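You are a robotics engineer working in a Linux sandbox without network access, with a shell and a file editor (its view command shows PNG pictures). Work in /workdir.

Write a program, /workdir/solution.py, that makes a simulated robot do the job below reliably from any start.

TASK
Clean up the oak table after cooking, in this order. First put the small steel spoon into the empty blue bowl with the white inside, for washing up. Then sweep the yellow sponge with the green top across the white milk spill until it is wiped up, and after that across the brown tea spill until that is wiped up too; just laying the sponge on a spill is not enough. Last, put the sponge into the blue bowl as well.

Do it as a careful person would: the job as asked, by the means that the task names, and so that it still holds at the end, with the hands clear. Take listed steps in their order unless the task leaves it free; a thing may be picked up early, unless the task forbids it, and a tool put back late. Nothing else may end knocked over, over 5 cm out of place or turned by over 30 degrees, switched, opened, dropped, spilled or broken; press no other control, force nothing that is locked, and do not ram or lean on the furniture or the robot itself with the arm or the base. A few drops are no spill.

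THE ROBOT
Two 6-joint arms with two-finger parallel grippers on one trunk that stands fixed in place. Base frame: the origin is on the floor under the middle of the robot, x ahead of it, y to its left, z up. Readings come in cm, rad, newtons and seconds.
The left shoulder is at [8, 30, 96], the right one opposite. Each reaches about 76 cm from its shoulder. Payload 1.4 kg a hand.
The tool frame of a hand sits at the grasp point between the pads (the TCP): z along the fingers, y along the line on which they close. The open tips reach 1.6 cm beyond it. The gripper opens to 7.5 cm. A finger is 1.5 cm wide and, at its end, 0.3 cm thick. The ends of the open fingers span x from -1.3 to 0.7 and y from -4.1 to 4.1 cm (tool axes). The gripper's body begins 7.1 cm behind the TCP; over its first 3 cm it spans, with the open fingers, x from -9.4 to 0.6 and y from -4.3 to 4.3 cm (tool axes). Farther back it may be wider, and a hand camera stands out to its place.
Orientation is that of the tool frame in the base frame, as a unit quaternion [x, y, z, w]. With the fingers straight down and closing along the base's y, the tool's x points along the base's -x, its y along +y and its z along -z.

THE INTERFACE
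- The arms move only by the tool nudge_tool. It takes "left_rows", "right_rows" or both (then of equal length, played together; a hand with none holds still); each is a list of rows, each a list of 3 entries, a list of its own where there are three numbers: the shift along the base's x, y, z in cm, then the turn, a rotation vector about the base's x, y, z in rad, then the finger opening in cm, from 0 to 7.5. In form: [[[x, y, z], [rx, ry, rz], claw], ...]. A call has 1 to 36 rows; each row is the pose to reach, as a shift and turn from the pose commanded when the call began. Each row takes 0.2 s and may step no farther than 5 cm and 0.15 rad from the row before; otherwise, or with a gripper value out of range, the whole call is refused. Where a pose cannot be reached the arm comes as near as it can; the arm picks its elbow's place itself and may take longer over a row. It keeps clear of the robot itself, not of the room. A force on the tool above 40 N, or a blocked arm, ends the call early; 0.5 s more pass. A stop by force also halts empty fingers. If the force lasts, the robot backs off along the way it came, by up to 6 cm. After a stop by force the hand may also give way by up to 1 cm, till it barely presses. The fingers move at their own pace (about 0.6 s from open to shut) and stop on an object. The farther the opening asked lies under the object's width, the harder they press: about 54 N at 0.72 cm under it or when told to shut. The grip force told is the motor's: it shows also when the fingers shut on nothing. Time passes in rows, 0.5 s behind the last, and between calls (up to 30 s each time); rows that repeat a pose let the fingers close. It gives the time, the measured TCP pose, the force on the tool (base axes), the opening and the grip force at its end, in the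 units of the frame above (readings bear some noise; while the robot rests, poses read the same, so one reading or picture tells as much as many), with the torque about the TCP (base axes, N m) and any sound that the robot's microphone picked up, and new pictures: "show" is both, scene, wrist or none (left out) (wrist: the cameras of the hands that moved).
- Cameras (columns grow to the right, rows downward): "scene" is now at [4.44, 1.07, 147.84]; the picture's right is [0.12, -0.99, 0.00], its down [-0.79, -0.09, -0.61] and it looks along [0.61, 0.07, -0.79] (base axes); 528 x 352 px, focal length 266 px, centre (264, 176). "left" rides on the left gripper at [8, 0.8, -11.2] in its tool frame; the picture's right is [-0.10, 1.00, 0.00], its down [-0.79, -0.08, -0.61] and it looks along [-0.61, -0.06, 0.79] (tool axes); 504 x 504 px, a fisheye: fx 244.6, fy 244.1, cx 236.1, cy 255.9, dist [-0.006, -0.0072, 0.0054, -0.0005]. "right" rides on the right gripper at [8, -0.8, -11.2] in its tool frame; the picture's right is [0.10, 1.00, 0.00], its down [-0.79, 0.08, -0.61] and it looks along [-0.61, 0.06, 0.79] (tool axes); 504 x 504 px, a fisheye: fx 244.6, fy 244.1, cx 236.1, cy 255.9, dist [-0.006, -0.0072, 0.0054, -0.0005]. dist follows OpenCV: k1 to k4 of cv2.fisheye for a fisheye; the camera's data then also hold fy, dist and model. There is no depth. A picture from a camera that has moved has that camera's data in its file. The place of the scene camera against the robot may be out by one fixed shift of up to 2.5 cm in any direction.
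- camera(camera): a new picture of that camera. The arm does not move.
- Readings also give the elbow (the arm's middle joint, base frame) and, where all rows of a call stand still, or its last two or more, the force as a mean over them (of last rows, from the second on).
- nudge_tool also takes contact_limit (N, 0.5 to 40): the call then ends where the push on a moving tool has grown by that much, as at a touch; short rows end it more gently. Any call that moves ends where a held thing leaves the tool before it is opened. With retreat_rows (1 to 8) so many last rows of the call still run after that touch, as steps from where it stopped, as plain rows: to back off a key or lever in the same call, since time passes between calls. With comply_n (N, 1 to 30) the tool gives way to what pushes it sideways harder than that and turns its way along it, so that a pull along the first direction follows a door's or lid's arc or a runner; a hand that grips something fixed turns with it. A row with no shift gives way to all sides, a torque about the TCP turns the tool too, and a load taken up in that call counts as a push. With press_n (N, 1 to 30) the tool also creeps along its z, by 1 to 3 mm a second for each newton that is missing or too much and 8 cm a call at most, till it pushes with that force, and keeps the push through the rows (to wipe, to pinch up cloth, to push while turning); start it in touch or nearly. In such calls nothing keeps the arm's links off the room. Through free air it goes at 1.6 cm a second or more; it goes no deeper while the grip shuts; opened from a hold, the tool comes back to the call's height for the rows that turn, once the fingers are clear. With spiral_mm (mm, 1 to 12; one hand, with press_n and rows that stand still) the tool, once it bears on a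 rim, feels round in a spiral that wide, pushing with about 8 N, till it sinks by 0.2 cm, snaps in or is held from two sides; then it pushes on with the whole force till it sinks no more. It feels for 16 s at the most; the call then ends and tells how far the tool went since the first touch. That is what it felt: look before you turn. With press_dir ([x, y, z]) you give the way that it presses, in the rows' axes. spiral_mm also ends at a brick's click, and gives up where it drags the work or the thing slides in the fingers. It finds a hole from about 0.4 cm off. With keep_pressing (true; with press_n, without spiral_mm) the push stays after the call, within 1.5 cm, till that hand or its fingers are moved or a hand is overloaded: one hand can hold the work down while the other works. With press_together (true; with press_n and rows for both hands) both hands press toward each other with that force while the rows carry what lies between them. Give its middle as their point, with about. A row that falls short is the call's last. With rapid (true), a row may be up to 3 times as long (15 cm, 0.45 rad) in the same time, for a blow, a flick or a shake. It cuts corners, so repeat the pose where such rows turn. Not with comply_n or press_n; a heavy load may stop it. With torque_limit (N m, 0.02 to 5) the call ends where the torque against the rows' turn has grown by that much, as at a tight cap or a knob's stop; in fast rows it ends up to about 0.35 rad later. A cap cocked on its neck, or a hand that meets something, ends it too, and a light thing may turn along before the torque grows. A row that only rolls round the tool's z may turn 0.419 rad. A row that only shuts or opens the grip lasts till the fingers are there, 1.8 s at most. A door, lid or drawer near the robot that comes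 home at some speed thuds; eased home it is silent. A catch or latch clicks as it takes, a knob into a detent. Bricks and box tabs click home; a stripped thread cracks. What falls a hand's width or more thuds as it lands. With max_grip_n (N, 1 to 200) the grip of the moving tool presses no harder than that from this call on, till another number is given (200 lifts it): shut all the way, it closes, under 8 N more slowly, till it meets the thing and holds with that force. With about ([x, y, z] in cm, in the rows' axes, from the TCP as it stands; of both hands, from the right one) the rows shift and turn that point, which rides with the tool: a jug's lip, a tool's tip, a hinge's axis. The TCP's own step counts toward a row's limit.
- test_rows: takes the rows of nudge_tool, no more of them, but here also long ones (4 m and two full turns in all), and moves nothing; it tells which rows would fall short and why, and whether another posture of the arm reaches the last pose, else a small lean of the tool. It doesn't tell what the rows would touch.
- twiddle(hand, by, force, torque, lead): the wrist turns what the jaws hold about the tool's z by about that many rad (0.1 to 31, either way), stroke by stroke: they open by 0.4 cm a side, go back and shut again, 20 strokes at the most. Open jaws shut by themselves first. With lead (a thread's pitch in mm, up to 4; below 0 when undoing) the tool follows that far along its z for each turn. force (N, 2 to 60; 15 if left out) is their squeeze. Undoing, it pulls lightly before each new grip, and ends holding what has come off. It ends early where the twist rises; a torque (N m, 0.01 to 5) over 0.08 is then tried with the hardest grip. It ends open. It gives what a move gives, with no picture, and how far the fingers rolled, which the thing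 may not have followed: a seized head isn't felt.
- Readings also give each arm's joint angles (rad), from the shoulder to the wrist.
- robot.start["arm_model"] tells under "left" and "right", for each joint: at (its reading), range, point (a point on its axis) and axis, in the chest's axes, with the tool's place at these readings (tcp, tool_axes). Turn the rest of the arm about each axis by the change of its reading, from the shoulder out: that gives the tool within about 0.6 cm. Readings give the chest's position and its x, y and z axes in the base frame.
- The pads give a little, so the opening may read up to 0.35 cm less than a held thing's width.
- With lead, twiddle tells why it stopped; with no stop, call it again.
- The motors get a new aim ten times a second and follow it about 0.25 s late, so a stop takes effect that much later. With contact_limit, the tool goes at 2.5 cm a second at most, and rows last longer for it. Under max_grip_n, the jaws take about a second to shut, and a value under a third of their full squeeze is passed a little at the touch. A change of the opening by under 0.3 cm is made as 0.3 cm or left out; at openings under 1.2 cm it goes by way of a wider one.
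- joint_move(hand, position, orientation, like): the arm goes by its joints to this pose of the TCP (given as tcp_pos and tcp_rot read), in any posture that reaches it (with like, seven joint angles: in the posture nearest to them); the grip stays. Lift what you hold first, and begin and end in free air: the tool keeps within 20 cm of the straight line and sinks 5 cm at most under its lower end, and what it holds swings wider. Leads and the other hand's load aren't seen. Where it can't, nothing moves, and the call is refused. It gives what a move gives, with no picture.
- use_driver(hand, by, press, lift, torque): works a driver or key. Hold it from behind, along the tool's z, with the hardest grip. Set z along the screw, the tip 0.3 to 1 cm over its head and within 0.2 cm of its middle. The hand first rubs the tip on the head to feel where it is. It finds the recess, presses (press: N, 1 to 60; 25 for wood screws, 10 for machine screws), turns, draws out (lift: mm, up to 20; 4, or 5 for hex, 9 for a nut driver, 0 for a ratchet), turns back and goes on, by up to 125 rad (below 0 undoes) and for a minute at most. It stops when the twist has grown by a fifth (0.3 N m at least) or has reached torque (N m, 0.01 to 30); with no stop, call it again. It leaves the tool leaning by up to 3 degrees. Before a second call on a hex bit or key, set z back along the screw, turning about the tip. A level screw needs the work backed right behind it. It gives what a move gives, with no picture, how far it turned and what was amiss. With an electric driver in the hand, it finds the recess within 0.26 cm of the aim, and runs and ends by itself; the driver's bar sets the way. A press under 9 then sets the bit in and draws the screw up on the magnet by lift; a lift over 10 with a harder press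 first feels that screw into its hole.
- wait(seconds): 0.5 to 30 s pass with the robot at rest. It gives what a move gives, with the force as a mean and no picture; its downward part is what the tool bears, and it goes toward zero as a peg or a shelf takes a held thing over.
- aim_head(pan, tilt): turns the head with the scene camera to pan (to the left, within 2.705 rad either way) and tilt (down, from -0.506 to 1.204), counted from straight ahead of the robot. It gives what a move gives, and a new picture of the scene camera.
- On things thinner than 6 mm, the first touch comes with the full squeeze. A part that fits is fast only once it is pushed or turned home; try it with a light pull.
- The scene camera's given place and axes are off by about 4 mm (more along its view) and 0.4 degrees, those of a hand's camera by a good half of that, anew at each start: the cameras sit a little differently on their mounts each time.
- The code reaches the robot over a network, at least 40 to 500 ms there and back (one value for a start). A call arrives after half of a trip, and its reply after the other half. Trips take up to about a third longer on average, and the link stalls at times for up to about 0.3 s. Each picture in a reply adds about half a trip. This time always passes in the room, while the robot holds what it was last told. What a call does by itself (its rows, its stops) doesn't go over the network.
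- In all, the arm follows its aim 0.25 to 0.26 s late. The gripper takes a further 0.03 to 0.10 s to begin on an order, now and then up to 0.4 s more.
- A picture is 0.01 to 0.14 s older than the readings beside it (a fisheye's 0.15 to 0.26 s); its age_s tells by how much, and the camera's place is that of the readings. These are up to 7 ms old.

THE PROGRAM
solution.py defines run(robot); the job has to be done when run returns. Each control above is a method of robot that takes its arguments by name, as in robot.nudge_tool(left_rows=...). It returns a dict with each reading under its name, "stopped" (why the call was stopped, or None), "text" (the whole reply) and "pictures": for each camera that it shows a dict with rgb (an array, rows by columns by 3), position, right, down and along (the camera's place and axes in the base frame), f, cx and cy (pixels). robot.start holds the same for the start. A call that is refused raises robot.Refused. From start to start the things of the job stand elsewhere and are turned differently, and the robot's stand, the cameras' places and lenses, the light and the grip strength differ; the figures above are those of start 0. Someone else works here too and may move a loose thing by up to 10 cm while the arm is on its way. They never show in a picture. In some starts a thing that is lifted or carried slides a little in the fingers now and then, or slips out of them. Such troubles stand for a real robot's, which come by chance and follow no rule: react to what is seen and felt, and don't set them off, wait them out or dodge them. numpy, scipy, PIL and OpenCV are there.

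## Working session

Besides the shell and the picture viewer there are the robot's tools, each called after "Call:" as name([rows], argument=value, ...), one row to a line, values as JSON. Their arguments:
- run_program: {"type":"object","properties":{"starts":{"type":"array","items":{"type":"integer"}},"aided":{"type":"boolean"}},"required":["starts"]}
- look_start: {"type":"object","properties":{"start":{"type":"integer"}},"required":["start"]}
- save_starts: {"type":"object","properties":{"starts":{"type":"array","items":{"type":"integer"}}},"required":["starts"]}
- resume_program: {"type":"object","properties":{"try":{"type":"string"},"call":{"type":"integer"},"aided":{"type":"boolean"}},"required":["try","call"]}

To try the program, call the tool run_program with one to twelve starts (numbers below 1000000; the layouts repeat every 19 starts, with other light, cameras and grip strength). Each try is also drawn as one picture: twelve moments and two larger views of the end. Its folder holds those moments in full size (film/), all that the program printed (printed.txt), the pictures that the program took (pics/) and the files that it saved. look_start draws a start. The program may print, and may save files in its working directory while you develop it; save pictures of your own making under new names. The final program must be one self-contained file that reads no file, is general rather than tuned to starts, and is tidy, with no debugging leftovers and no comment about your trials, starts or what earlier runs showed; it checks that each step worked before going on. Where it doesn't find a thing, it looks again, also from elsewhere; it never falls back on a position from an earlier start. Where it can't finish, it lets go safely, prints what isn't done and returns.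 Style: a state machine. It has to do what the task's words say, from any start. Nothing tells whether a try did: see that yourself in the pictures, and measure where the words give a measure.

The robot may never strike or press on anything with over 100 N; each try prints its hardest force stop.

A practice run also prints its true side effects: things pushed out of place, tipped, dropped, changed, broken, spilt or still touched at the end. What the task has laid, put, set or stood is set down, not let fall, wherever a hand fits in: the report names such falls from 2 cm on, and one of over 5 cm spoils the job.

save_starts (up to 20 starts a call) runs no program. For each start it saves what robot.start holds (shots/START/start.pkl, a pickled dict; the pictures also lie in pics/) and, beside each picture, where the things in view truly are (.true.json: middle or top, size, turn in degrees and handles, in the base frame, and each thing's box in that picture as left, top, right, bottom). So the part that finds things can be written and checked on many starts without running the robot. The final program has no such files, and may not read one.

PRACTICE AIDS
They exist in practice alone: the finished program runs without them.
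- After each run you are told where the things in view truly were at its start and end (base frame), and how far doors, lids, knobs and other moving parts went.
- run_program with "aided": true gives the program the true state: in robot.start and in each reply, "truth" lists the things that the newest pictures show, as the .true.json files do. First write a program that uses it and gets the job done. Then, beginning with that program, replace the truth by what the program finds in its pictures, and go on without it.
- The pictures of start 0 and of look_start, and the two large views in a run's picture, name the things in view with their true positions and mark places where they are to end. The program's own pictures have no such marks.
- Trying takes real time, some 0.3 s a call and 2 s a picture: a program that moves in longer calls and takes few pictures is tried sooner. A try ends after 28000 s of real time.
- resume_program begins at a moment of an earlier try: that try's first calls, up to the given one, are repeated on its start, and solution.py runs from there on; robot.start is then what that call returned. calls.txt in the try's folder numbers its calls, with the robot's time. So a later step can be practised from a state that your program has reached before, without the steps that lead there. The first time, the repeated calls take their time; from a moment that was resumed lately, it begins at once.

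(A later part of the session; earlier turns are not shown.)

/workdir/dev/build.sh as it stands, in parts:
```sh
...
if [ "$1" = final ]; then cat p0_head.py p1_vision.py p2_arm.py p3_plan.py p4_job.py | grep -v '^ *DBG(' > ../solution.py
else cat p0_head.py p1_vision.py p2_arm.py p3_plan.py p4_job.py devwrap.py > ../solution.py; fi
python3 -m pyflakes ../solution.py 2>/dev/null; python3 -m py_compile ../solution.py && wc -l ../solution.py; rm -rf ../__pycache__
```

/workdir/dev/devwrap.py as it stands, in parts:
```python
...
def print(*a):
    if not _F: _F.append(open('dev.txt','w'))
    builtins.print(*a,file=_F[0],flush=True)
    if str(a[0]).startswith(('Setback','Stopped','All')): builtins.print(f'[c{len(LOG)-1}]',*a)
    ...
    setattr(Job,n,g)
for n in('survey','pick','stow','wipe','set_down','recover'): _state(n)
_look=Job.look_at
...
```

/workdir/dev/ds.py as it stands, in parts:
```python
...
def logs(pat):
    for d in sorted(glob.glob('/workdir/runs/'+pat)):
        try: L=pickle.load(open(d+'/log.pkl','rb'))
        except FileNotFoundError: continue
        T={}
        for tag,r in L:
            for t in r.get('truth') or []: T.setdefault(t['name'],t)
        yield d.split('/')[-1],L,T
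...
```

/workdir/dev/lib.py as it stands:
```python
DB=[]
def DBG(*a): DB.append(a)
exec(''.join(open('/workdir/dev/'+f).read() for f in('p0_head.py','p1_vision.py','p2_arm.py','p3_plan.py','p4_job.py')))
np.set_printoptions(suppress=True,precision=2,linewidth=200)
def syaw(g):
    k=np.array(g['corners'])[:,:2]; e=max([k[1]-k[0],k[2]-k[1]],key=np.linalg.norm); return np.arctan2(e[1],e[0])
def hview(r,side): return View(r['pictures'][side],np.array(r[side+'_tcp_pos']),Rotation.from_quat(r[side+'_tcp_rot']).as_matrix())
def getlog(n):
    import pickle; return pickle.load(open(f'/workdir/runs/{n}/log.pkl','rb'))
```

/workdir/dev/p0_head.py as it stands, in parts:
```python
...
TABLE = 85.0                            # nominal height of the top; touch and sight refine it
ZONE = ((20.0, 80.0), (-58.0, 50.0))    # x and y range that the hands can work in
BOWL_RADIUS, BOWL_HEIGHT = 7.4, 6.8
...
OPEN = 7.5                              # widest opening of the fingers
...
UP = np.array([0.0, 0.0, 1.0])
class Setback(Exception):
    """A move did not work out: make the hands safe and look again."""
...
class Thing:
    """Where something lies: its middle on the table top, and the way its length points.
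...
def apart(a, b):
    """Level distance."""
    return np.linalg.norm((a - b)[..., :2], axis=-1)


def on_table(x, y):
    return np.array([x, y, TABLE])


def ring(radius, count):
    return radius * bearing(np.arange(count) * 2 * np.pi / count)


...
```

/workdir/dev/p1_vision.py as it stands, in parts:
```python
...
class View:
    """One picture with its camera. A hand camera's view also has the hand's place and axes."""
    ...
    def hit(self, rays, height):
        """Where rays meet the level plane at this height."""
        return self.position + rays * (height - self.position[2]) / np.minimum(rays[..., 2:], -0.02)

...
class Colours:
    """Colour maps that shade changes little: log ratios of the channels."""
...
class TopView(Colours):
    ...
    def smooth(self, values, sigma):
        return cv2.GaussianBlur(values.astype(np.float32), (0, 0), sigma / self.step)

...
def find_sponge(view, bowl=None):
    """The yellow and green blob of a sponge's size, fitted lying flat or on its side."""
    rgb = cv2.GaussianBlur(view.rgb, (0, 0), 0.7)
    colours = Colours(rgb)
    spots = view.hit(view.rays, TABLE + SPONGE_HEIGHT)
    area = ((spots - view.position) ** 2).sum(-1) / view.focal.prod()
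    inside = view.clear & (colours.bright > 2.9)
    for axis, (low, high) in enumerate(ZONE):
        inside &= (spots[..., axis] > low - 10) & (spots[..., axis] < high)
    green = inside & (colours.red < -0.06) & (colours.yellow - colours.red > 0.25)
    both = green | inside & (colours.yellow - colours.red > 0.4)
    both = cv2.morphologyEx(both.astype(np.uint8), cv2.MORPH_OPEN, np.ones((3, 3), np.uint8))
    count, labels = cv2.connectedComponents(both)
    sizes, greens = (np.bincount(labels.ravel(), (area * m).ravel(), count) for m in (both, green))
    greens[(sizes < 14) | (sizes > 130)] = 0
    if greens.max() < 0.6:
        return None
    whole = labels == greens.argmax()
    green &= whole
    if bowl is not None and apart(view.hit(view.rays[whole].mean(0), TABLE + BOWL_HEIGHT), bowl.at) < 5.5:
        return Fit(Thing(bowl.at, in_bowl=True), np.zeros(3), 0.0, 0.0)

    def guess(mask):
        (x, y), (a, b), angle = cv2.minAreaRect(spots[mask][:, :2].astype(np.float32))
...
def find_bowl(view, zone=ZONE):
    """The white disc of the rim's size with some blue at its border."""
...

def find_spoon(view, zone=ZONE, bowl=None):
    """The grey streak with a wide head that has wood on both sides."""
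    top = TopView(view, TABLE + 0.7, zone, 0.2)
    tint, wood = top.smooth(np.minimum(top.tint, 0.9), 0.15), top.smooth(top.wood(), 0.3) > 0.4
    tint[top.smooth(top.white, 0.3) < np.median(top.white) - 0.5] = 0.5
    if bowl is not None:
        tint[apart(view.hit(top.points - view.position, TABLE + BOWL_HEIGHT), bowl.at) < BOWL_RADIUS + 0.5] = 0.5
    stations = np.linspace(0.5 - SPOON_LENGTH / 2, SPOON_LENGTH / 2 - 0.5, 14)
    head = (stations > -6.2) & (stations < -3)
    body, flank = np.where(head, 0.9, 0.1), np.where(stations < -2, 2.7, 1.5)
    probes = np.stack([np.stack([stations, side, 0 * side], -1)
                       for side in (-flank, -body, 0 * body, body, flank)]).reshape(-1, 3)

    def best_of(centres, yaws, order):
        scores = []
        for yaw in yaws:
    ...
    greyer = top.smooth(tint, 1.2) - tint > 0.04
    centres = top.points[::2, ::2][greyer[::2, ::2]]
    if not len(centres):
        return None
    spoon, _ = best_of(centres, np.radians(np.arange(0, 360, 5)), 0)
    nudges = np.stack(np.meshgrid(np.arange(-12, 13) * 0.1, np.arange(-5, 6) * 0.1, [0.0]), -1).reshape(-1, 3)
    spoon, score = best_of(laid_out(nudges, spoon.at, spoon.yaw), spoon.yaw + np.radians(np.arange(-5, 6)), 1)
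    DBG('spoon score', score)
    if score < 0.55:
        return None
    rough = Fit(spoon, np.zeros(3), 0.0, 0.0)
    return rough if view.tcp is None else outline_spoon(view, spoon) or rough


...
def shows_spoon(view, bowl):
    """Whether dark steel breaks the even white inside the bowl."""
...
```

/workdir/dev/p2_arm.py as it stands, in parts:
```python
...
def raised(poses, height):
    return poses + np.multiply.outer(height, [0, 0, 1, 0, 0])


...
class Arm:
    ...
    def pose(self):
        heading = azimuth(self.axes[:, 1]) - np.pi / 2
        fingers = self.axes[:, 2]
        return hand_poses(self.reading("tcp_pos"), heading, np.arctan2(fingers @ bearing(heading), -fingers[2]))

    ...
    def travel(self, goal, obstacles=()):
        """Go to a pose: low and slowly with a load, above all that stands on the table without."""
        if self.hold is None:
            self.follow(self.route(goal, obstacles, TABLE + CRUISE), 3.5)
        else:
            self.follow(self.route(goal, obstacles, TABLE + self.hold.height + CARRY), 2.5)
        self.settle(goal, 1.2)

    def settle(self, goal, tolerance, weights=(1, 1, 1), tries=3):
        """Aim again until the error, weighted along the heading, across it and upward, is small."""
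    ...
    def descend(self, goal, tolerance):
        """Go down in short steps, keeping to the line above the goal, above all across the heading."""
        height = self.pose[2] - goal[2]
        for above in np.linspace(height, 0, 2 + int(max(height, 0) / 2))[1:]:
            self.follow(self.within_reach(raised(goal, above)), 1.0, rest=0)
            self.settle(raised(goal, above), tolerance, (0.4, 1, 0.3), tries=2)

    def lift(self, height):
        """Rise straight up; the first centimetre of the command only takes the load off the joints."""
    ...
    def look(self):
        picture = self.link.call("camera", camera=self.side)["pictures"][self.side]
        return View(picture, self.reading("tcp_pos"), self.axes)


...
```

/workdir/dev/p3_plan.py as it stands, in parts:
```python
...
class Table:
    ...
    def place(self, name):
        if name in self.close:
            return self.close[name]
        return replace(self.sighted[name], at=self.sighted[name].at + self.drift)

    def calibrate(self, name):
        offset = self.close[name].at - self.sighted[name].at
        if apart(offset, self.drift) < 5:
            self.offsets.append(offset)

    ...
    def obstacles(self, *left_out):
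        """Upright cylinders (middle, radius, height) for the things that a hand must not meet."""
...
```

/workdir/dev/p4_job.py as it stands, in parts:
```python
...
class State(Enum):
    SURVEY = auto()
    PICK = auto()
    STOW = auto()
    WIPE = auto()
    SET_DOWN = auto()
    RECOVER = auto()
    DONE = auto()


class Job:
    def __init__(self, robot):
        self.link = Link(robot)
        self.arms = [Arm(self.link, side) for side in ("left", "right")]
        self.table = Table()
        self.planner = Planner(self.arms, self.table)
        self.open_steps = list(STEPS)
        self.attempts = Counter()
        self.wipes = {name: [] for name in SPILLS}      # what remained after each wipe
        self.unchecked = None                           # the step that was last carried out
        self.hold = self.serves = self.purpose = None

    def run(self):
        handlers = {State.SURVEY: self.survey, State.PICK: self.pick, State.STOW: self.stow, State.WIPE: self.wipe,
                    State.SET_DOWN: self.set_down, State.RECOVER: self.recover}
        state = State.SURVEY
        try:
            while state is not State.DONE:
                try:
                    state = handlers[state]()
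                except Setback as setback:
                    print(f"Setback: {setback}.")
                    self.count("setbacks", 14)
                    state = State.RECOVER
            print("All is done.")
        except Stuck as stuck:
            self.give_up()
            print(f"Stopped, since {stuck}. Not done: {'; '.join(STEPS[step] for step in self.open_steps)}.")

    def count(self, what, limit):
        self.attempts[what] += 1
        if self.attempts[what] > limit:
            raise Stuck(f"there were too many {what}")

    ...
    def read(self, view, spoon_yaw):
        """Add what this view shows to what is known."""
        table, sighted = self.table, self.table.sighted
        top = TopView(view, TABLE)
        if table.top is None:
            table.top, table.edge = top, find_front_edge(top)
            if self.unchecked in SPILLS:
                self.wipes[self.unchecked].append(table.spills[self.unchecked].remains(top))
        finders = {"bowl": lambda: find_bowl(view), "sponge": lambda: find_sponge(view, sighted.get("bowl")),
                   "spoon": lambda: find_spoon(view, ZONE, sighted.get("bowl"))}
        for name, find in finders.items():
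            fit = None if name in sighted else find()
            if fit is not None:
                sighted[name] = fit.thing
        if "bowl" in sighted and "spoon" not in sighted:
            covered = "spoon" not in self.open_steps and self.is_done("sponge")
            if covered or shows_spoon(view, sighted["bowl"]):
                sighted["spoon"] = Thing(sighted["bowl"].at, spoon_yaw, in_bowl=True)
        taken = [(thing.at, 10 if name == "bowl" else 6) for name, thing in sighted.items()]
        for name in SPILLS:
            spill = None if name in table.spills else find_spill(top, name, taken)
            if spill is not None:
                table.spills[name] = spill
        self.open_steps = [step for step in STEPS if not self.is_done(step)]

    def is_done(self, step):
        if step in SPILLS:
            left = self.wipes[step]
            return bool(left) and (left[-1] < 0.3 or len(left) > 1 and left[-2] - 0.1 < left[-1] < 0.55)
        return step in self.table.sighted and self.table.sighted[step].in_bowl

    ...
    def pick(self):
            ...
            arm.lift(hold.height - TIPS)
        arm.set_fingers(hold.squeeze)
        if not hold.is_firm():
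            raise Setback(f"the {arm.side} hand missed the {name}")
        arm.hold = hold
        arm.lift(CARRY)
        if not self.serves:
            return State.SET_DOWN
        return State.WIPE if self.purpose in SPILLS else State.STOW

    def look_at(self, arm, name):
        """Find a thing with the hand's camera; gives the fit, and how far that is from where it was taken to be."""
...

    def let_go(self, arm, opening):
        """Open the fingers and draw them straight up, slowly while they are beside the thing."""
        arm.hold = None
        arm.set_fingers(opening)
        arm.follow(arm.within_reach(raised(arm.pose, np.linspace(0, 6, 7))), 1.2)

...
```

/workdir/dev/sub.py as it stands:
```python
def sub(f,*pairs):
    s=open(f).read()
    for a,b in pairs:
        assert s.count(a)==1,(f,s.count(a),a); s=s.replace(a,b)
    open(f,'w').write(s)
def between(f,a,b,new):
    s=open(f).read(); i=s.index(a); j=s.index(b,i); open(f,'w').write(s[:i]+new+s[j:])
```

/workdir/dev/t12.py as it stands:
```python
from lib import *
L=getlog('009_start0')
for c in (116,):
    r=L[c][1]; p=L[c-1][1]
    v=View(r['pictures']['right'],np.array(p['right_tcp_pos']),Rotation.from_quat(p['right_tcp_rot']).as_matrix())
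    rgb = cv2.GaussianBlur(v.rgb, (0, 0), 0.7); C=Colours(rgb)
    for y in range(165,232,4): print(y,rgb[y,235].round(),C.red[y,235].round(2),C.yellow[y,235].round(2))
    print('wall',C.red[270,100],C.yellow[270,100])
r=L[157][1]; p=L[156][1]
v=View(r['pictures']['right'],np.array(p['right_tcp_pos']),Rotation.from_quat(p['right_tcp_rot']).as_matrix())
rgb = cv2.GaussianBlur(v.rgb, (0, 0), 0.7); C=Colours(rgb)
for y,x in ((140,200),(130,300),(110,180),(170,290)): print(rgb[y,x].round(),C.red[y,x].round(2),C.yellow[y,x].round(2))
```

View /tmp/a.png

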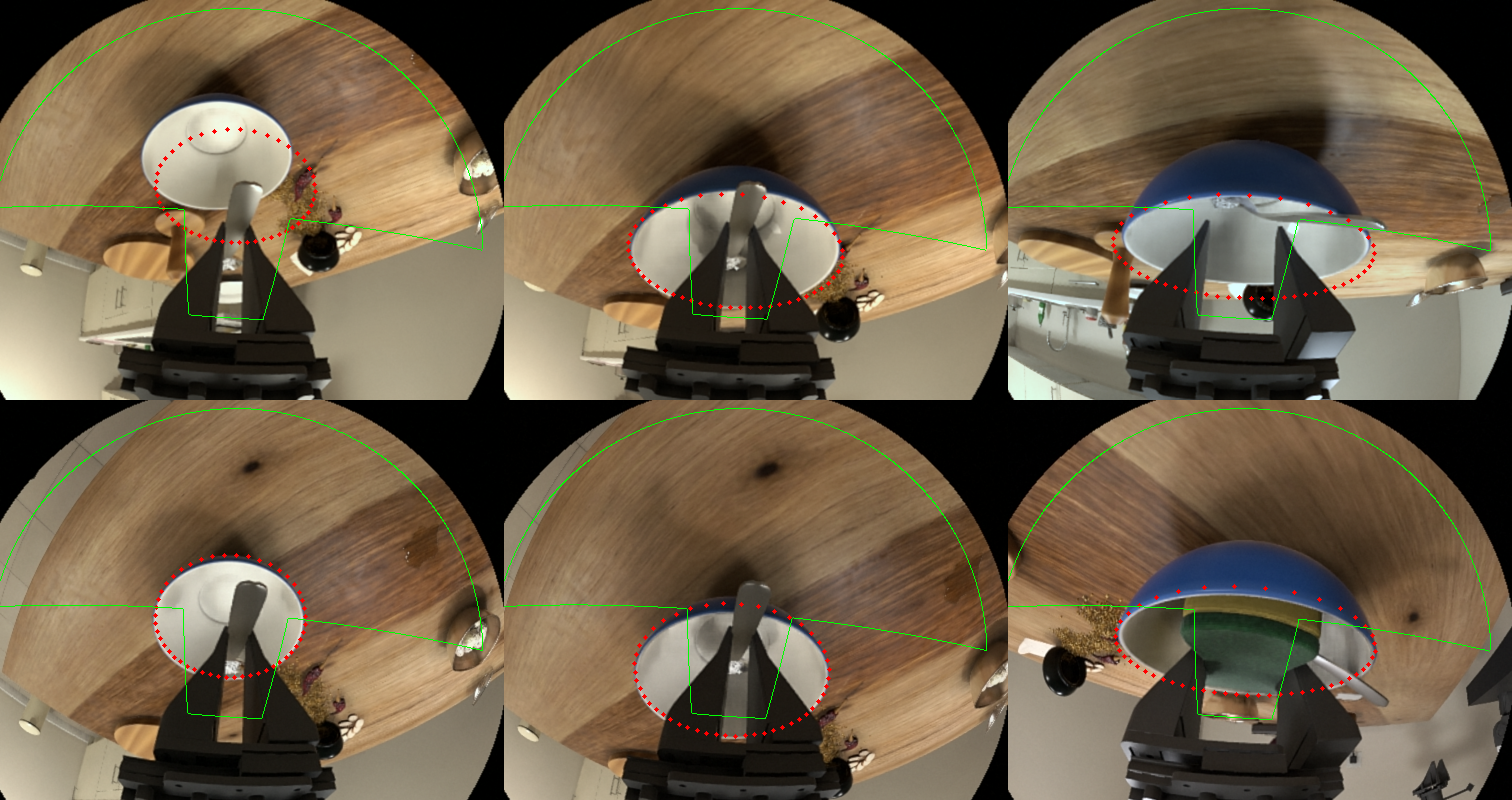

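```bash
cd /workdir/dev; cat > /tmp/e.py <<'E'
exec(open('sub.py').read())
sub('p1_vision.py',
("""    green = inside & (colours.red < -0.06) & (colours.yellow - colours.red > 0.25)
    both = green | inside & (colours.yellow - colours.red > 0.4)
""","""    green = inside & (colours.red < -0.02) & (colours.yellow - colours.red > 0.16)
    both = green | inside & (colours.yellow - colours.red > 0.4)
"""),
("""    sizes, greens = (np.bincount(labels.ravel(), (area * m).ravel(), count) for m in (both, green))
    greens[(sizes < 14) | (sizes > 130)] = 0
""","""    deep_green = green & (colours.red < -0.06) & (colours.yellow - colours.red > 0.25)
    sizes, greens = (np.bincount(labels.ravel(), (area * mask).ravel(), count) for mask in (both, deep_green))
    greens[(sizes < 10) | (sizes > 130)] = 0
"""),
("""    tint, wood = top.smooth(np.minimum(top.tint, 0.9), 0.15), top.smooth(top.wood(), 0.3) > 0.4
    tint[top.smooth(top.white, 0.3) < np.median(top.white) - 0.5] = 0.5
    if bowl is not None:
        tint[apart(view.hit(top.points - view.position, TABLE + BOWL_HEIGHT), bowl.at) < BOWL_RADIUS + 0.5] = 0.5
""","""    tint, wood = top.smooth(np.minimum(top.tint, CAP), 0.15), top.smooth(top.wood(), 0.3) > 0.4
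    tint[top.smooth(top.white, 0.3) < np.median(top.white) - 0.5] = CAP
    if bowl is not None:
        tint[off_bowl(view, top.points - view.position, bowl) < 0.5] = 0.5
"""),
("""def find_spoon(view""","""def off_bowl(view, rays, bowl):
    \"\"\"How far rays pass outside the bowl, taken as half a ball; below 0 they meet it.\"\"\"
    rays, middle = rays / np.linalg.norm(rays, axis=-1, keepdims=True), bowl.at + BOWL_HEIGHT * UP
    to_rim = (middle[2] - view.position[2]) / np.minimum(rays[..., 2], -0.02)
    nearest = view.position + rays * np.maximum(rays @ (middle - view.position), to_rim)[..., None]
    return np.linalg.norm(nearest - middle, axis=-1) - BOWL_RADIUS


def shows_bowl(view, bowl):
    \"\"\"Whether a view from very near has no wood where the bowl should be, and no blue beyond it.\"\"\"
    colours, outside = Colours(cv2.GaussianBlur(view.rgb, (0, 0), 1.0)), off_bowl(view, view.rays, bowl)
    wood = (colours.red > 0.18) & (np.abs(colours.yellow - colours.red - 0.07) < 0.2) & (colours.bright > 3.3)
    blue = view.clear & (colours.red + colours.yellow < -0.5)
    inside = outside < -1.2
    DBG('bowl check', wood[inside].mean(), (blue & (outside > 1.5)).sum() / inside.sum())
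    return (wood & inside).sum() + 2 * (blue & (outside > 1.5)).sum() < 0.12 * inside.sum()


CAP = 0.9
def find_spoon(view"""))
E
python3 /tmp/e.py
cat > t15.py <<'E'
from lib import *; from ds import *
for nm,j in (('005_start5',16),('005_start5',29),('005_start12',13),('005_start12',16),('005_start12',29),('005_start12',26),('009_start0',157)):
    L=getlog(nm); r=L[j][1]; 
    if 'right_tcp_pos' not in r: r={**L[j-1][1],'pictures':r['pictures']}
    v=hview(r,'right')
    T={t['name']:t for tag,q in L[:j+1] for t in q.get('truth') or []}
    c=on_table(*T['cereal bowl']['centre'][:2])
    print(nm,j)
    for d in (0,1.5,3,4,6):
        o=[]
        for off in ring(d,8 if d else 1):
            DB.clear(); shows_bowl(v,Thing(c+off)); o.append(DB[0][1]+2*DB[0][2])
        print('  ',d,np.array(o))
E
python3 t15.py
cat > t16.py <<'E'
from lib import *; from ds import *; import sys
V=[]
for nm,L,T in logs('00[6-9]_*'):
  T=dict(T); n=0
  for tag,r in L:
    for t in r.get('truth') or []: T[t['name']]=t
    if tag=='start' or 'scene' not in (r.get('pictures') or {}) or tag not in('scene','survey','park'): continue
    n+=1
    if n>(1 if nm<'007' else 3): break
    v=View(r['pictures']['scene']); V.append((nm,v,find_bowl(v).thing,np.array(T['steel spice spoon']['centre'])))
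for CAP in (0.9,0.7,0.6,0.55):
    tr=[];fa=[]
    for nm,v,b,c in V:
        DB.clear(); f=find_spoon(v,ZONE,b); s=DB[0][1]
        if c[2]>87: fa.append(s)
        else:
            tr.append(s if f and apart(f.thing.at,c)<3 else -s)
            DB.clear(); 
    print(CAP,np.array(tr),np.array(fa))
E
python3 t16.py
```

```text
005_start5 16
   0 [0.01]
   1.5 [0.02 0.02 0.04 0.02 0.04 0.02 0.02 0.02]
   3 [0.05 0.12 0.19 0.19 0.19 0.14 0.07 0.05]
   4 [0.09 0.2  0.29 0.32 0.3  0.23 0.11 0.12]
   6 [0.16 0.38 0.49 0.55 0.5  0.42 0.22 0.2 ]
005_start5 29
   0 [0.]
   1.5 [0.   0.   0.01 0.01 0.02 0.05 0.02 0.  ]
   3 [0.07 0.09 0.07 0.12 0.2  0.2  0.12 0.1 ]
   4 [0.39 0.23 0.15 0.21 0.26 0.3  0.29 0.31]
   6 [1.03 0.62 0.39 0.3  0.28 0.42 0.66 0.81]
005_start12 13
   0 [0.]
   1.5 [0.   0.02 0.04 0.04 0.03 0.   0.   0.  ]
   3 [0.07 0.14 0.18 0.2  0.18 0.1  0.04 0.03]
   4 [0.12 0.24 0.27 0.3  0.29 0.19 0.1  0.06]
   6 [0.21 0.42 0.45 0.5  0.49 0.38 0.23 0.13]
005_start12 16
   0 [0.]
   1.5 [0.   0.01 0.04 0.04 0.05 0.01 0.   0.  ]
   3 [0.03 0.12 0.18 0.21 0.2  0.13 0.03 0.02]
   4 [0.07 0.2  0.28 0.33 0.31 0.22 0.08 0.05]
   6 [0.13 0.38 0.45 0.53 0.5  0.41 0.2  0.06]
005_start12 29
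   0 [0.]
   1.5 [0.   0.   0.   0.   0.03 0.02 0.03 0.01]
   3 [0.14 0.04 0.15 0.14 0.21 0.25 0.2  0.11]
   4 [0.36 0.47 0.36 0.3  0.32 0.39 0.31 0.26]
   6 [0.84 1.29 0.83 0.67 0.52 0.63 0.51 0.6 ]
005_start12 26
   0 [0.]
   1.5 [0.02 0.   0.   0.   0.   0.   0.02 0.03]
   3 [0.11 0.07 0.05 0.06 0.14 0.17 0.18 0.14]
   4 [0.15 0.08 0.09 0.14 0.24 0.3  0.29 0.22]
   6 [0.24 0.09 0.15 0.31 0.45 0.51 0.49 0.4 ]
009_start0 157
   0 [0.07]
   1.5 [0.12 0.1  0.08 0.05 0.03 0.08 0.13 0.13]
   3 [0.35 0.26 0.18 0.14 0.11 0.2  0.25 0.27]
   4 [0.41 0.37 0.29 0.24 0.24 0.3  0.35 0.4 ]
   6 [0.48 0.48 0.53 0.44 0.47 0.5  0.56 0.62]
0.9 [0.8  0.79 0.79 0.82 0.82 0.86 0.87 0.85 0.86 0.88 0.87 0.84 0.74 0.74 0.75 0.9  0.82 0.85 0.85] [0.37 0.37 0.42 0.39 0.4  0.34 0.49 0.37]
0.7 [0.8  0.79 0.79 0.82 0.82 0.86 0.87 0.85 0.86 0.88 0.87 0.84 0.74 0.74 0.75 0.9  0.82 0.85 0.85] [0.37 0.37 0.42 0.39 0.4  0.34 0.49 0.37]
0.6 [0.8  0.79 0.79 0.82 0.82 0.86 0.87 0.85 0.86 0.88 0.87 0.84 0.74 0.74 0.75 0.9  0.82 0.85 0.85] [0.37 0.37 0.42 0.39 0.4  0.34 0.49 0.37]
0.55 [0.8  0.79 0.79 0.82 0.82 0.86 0.87 0.85 0.86 0.88 0.87 0.84 0.74 0.74 0.75 0.9  0.82 0.85 0.85] [0.37 0.37 0.42 0.39 0.4  0.34 0.49 0.37]
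```

```bash
cd /workdir/dev; cat > /tmp/e.py <<'E'
exec(open('sub.py').read())
between('p1_vision.py','def shows_bowl','CAP = 0.9','''def shows_bowl(view, bowl):
    """Whether a view from very near has no wood where the bowl should be, and no blue or white just beyond it."""
    colours, outside = Colours(cv2.GaussianBlur(view.rgb, (0, 0), 1.0)), off_bowl(view, view.rays, bowl)
    inside, beyond = outside < -1.2, view.clear & (outside > 1.5) & (outside < 5)
    wood = (colours.red > 0.18) & (np.abs(colours.yellow - colours.red - 0.07) < 0.2) & (colours.bright > 3.3)
    white = (colours.tint < 0.15) & (colours.bright > np.percentile(colours.bright[inside], 80) - 0.3)
    blue = colours.red + colours.yellow < -0.5
    DBG('bowl check', (wood & inside).sum() / inside.sum(), ((blue | white) & beyond).sum() / inside.sum())
    return (wood & inside).sum() + ((blue | white) & beyond).sum() < 0.15 * inside.sum()


''')
E
python3 /tmp/e.py; sed -i 's/+2\*DB/+DB/' t15.py; python3 t15.py
sed -i 's/^for CAP in/import lib\nfor lib.CAP in/; s/print(CAP/print(lib.CAP/' t16.py; python3 t16.py
```

```text
005_start5 16
   0 [0.01]
   1.5 [0.02 0.02 0.04 0.02 0.04 0.02 0.02 0.02]
   3 [0.05 0.11 0.19 0.19 0.2  0.15 0.08 0.05]
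   4 [0.1  0.2  0.29 0.33 0.3  0.25 0.16 0.12]
   6 [0.25 0.42 0.49 0.55 0.5  0.52 0.36 0.41]
005_start5 29
   0 [0.06]
   1.5 [0.07 0.07 0.06 0.06 0.07 0.1  0.08 0.06]
   3 [0.05 0.11 0.12 0.13 0.2  0.25 0.13 0.07]
   4 [0.22 0.17 0.18 0.21 0.26 0.36 0.24 0.19]
   6 [0.55 0.32 0.34 0.3  0.29 0.47 0.47 0.45]
005_start12 13
   0 [0.]
   1.5 [0.   0.02 0.04 0.05 0.03 0.   0.   0.  ]
   3 [0.13 0.19 0.19 0.21 0.19 0.13 0.1  0.05]
   4 [0.27 0.34 0.32 0.33 0.32 0.3  0.25 0.25]
   6 [0.59 0.71 0.58 0.56 0.6  0.63 0.59 0.61]
005_start12 16
   0 [0.]
   1.5 [0.   0.01 0.04 0.04 0.05 0.01 0.   0.  ]
   3 [0.03 0.12 0.18 0.21 0.2  0.13 0.03 0.02]
   4 [0.08 0.2  0.28 0.33 0.31 0.22 0.11 0.08]
   6 [0.26 0.42 0.45 0.53 0.52 0.47 0.29 0.31]
005_start12 29
   0 [0.]
   1.5 [0.   0.   0.   0.   0.03 0.02 0.03 0.01]
   3 [0.08 0.03 0.08 0.11 0.21 0.25 0.2  0.1 ]
   4 [0.21 0.25 0.19 0.24 0.33 0.4  0.32 0.22]
   6 [0.47 0.7  0.42 0.51 0.53 0.63 0.52 0.47]
005_start12 26
   0 [0.02]
   1.5 [0.06 0.03 0.02 0.01 0.02 0.02 0.04 0.07]
   3 [0.29 0.2  0.13 0.11 0.16 0.19 0.22 0.27]
   4 [0.47 0.43 0.25 0.22 0.27 0.32 0.36 0.42]
   6 [0.72 0.75 0.43 0.47 0.5  0.56 0.6  0.7 ]
009_start0 157
   0 [0.07]
   1.5 [0.12 0.1  0.08 0.05 0.03 0.08 0.13 0.14]
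   3 [0.32 0.27 0.22 0.14 0.11 0.2  0.31 0.38]
   4 [0.53 0.45 0.37 0.25 0.24 0.32 0.47 0.6 ]
   6 [1.02 0.71 0.64 0.51 0.49 0.57 0.83 1.  ]
0.9 [0.8  0.79 0.79 0.82 0.82 0.86 0.87 0.85 0.86 0.88 0.87 0.84 0.74 0.74 0.75 0.9  0.82 0.85 0.85] [0.37 0.37 0.42 0.39 0.4  0.34 0.49 0.37]
0.7 [0.8  0.79 0.79 0.82 0.82 0.86 0.87 0.85 0.86 0.88 0.86 0.84 0.74 0.74 0.75 0.9  0.82 0.85 0.85] [0.37 0.37 0.38 0.34 0.4  0.34 0.36 0.31]
0.6 [0.8  0.79 0.79 0.82 0.82 0.86 0.87 0.85 0.86 0.88 0.86 0.84 0.74 0.74 0.76 0.9  0.82 0.85 0.85] [0.37 0.37 0.38 0.29 0.4  0.32 0.36 0.31]
0.55 [0.8  0.79 0.79 0.82 0.82 0.86 0.87 0.85 0.86 0.88 0.86 0.84 0.74 0.74 0.76 0.9  0.82 0.85 0.85] [0.37 0.37 0.38 0.27 0.39 0.29 0.36 0.31]
```

```bash
cd /workdir/dev; cat > /tmp/e.py <<'E'
exec(open('sub.py').read())
sub('p1_vision.py',("CAP = 0.9\n",""),("np.minimum(top.tint, CAP)","np.minimum(top.tint, 0.6)"),("- 0.5] = CAP","- 0.5] = 0.6"),
("bowl) < 0.5] = 0.5","bowl) < 0.5] = 0.6"),
("def find_spoon(view, zone=ZONE, bowl=None):","def find_spoon(view, zone=ZONE, bowl=None, least=0.55):"),
("    if score < 0.55:\n","    if score < least:\n"))
between('p4_job.py','        finders = {','        taken = ','''        if "bowl" not in sighted and (fit := find_bowl(view)):
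            sighted["bowl"] = fit.thing
        bowl = sighted.get("bowl")
        if "sponge" not in sighted and (fit := find_sponge(view, bowl)):
            sighted["sponge"] = fit.thing
        if "spoon" not in sighted:
            covered = "spoon" not in self.open_steps and self.is_done("sponge")
            inside = bowl is not None and (covered or shows_spoon(view, bowl))
            if fit := find_spoon(view, ZONE, bowl, 0.68 if inside else 0.55):
                sighted["spoon"] = fit.thing
            elif inside:
                sighted["spoon"] = Thing(bowl.at, spoon_yaw, in_bowl=True)
''')
between('p4_job.py','    # STOW\n','    def let_go','''    # OVER_BOWL

    def over_bowl(self):
        """Carry the thing over the bowl, and find that with the hand's camera."""
        hold, table = self.hold, self.table
        self.count("looks for the bowl", 16)
        goal = self.release_pose()
        hold.arm.travel(raised(goal, TABLE + 14 - goal[2]), table.obstacles(hold.name))
        fit, moved = self.look_at(hold.arm, "bowl")
        if moved > 3:
            self.doubted = False
            return State.OVER_BOWL
        table.calibrate("bowl")
        self.rise = np.clip(fit.rise, -0.7, 0.7)
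        return State.STOW

    def release_pose(self):
        plan = self.planner.stow(self.hold)
        if plan.ease < -0.1:
            raise Setback("the bowl is out of reach with this hold")
        return plan.poses

    # STOW

    def stow(self):
        """Lower the thing in and let go. If the bowl seems gone from under it, look once more from above."""
        hold, table = self.hold, self.table
        arm, goal = hold.arm, raised(self.release_pose(), -self.rise)
        arm.settle(raised(goal, arm.pose[2] - goal[2] - 1), 0.6, (1, 1, 0))
        for above in (3.5, 0):
            arm.descend(raised(goal, above), 0.5)
            if not self.doubted and not shows_bowl(arm.look(), table.place("bowl")):
                self.doubted = True
                arm.lift(TABLE + 14 - arm.pose[2])
                return State.OVER_BOWL
        if hold.name == "spoon":
            table.sighted["spoon"].yaw = goal[3] - hold.turn
        self.let_go(arm, 2.8 if hold.name == "spoon" else OPEN)
        return State.SURVEY

''')
sub('p4_job.py',("    STOW = auto()\n","    OVER_BOWL = auto()\n    STOW = auto()\n"),
("""State.PICK: self.pick, State.STOW: self.stow, State.WIPE: self.wipe,
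                    State.SET_DOWN: self.set_down, State.RECOVER: self.recover}""",
"""State.PICK: self.pick, State.OVER_BOWL: self.over_bowl,
                    State.STOW: self.stow, State.WIPE: self.wipe, State.SET_DOWN: self.set_down,
                    State.RECOVER: self.recover}"""),
("else State.STOW\n","else State.OVER_BOWL\n"),
("        self.hold = self.serves = self.purpose = None\n","""        self.hold = self.serves = self.purpose = None
        self.rise = 0.0                                 # how much higher the hand is over the bowl than it reads
        self.doubted = False                            # whether the bowl's place was doubted and then confirmed
"""),
("        self.unchecked = None\n        if not self.open_steps","        self.unchecked, self.doubted = None, False\n        if not self.open_steps"))
sub('devwrap.py',("'pick','stow'","'pick','over_bowl','stow'"))
E
python3 /tmp/e.py; ./build.sh; python3 t12.py >/dev/null; cat > t17.py <<'E'
from lib import *; from ds import *
import sys
for nm,L,T in logs(sys.argv[1]):
  T=dict(T); last=None; o=nm+' '
  for j,(tag,r) in enumerate(L):
    for t in r.get('truth') or []: T[t['name']]=t
    if 'left_tcp_pos' in r: last=r
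    if 'sponge' not in T: continue
    c=np.array(T['sponge']['centre'])
    for side in (r.get('pictures') or {}):
      if tag=='start' or c[2]>88: continue
      if side=='scene': v=View(r['pictures'][side])
      else:
        tcp=np.array(last[side+'_tcp_pos']); R=Rotation.from_quat(last[side+'_tcp_rot']).as_matrix()
        if apart(c,tcp)>7 or tag!='pick': continue
        v=View(r['pictures'][side],tcp,R)
      f=find_sponge(v)
      o+=f"[{side[0]}{j} "+(f"{apart(f.thing.at,c):.1f} t{np.degrees(np.linalg.norm(f.tilt)):.0f} m{f.misfit:.1f}{' SIDE'*f.thing.on_side}] " if f else 'NONE] ')
  print(o)
E
python3 t17.py '00[6-9]*'
```

```text
1236 ../solution.py
006_start19 [s3 2.5 t0 m0.4] [s4 2.3 t0 m0.3] [s5 2.6 t0 m0.4] 
006_start20 [s3 1.3 t0 m0.5] [s4 1.2 t0 m0.4] [s5 1.2 t0 m0.4] 
006_start21 [s3 2.1 t0 m0.4] [s4 1.9 t0 m0.3] [s5 2.1 t0 m0.4] 
006_start22 [s3 2.5 t0 m0.3] [s4 2.3 t0 m0.3] [s5 2.3 t0 m0.4] 
006_start23 [s3 2.5 t0 m0.4] [s4 2.3 t0 m0.3] [s5 2.2 t0 m0.3] 
006_start24 [s3 1.7 t0 m0.3] [s4 1.6 t0 m0.4] [s5 1.9 t0 m0.4] 
006_start25 [s3 1.0 t0 m0.3] [s4 1.1 t0 m0.3] [s5 0.9 t0 m0.3] 
006_start26 [s3 1.6 t0 m0.4] [s4 1.5 t0 m0.5] [s5 1.5 t0 m0.5] 
006_start28 [s3 1.1 t0 m0.4] [s4 1.3 t0 m0.3] [s5 1.3 t0 m0.4] 
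006_start29 [s3 1.4 t0 m0.5] [s4 1.4 t0 m0.5] [s5 1.5 t0 m0.5] 
006_start30 [s3 2.7 t0 m0.3] [s4 2.3 t0 m0.4] [s5 2.9 t0 m0.3] 
006_start31 [s3 1.1 t0 m0.3] [s4 1.0 t0 m0.4] [s5 1.2 t0 m0.3] 
007_start1 [s3 0.8 t0 m0.4] [s24 0.9 t0 m0.4] [s31 0.8 t0 m0.4] [s37 1.0 t0 m0.3] [s43 0.9 t0 m0.4] [s49 0.9 t0 m0.4] [s56 0.9 t0 m0.4] [s63 0.9 t0 m0.4] [s70 0.9 t0 m0.4] 
008_start1 [s3 0.9 t0 m0.4] [s24 1.0 t0 m0.4] [l26 0.3 t1 m0.4] [l30 0.5 t2 m0.4] [s59 1.5 t0 m0.3] [l61 0.7 t1 m0.5] [l65 0.8 t2 m0.5] [s97 1.6 t0 m0.4] [r99 0.5 t2 m0.4] [r103 0.7 t2 m0.4] 
009_start0 [s3 0.9 t0 m0.3] [s23 1.0 t0 m0.2] [l25 0.3 t1 m0.4] [l29 0.2 t2 m0.5] [s66 0.8 t0 m0.3] [l68 0.1 t2 m0.4] [l72 0.1 t2 m0.7] [s110 0.7 t0 m0.3] [r112 1.3 t5 m0.7] [r116 1.5 t4 m0.9] [s120 0.7 t0 m0.3] [r122 1.3 t5 m0.7] [r126 1.5 t5 m0.9] [s130 0.7 t0 m0.3] [r132 1.3 t5 m0.7] [r136 1.5 t4 m1.0] [s141 0.7 t0 m0.3] [r144 1.4 t5 m0.7] [r147 1.5 t4 m1.0] 
009_start17 [s3 1.5 t0 m0.5] [s24 1.5 t0 m0.4] [s44 1.5 t0 m0.5] 
009_start7 [s3 0.9 t0 m0.4] [s13 0.8 t0 m0.4] [s33 0.8 t0 m0.4] [l35 0.8 t6 m0.6] [l39 0.9 t5 m0.7] [s78 1.4 t0 m0.3] [l80 0.7 t5 m0.6] [l84 0.9 t5 m0.6] [s124 1.2 t0 m0.4] [r126 0.1 t4 m0.5] [r130 0.1 t4 m0.6] 
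```

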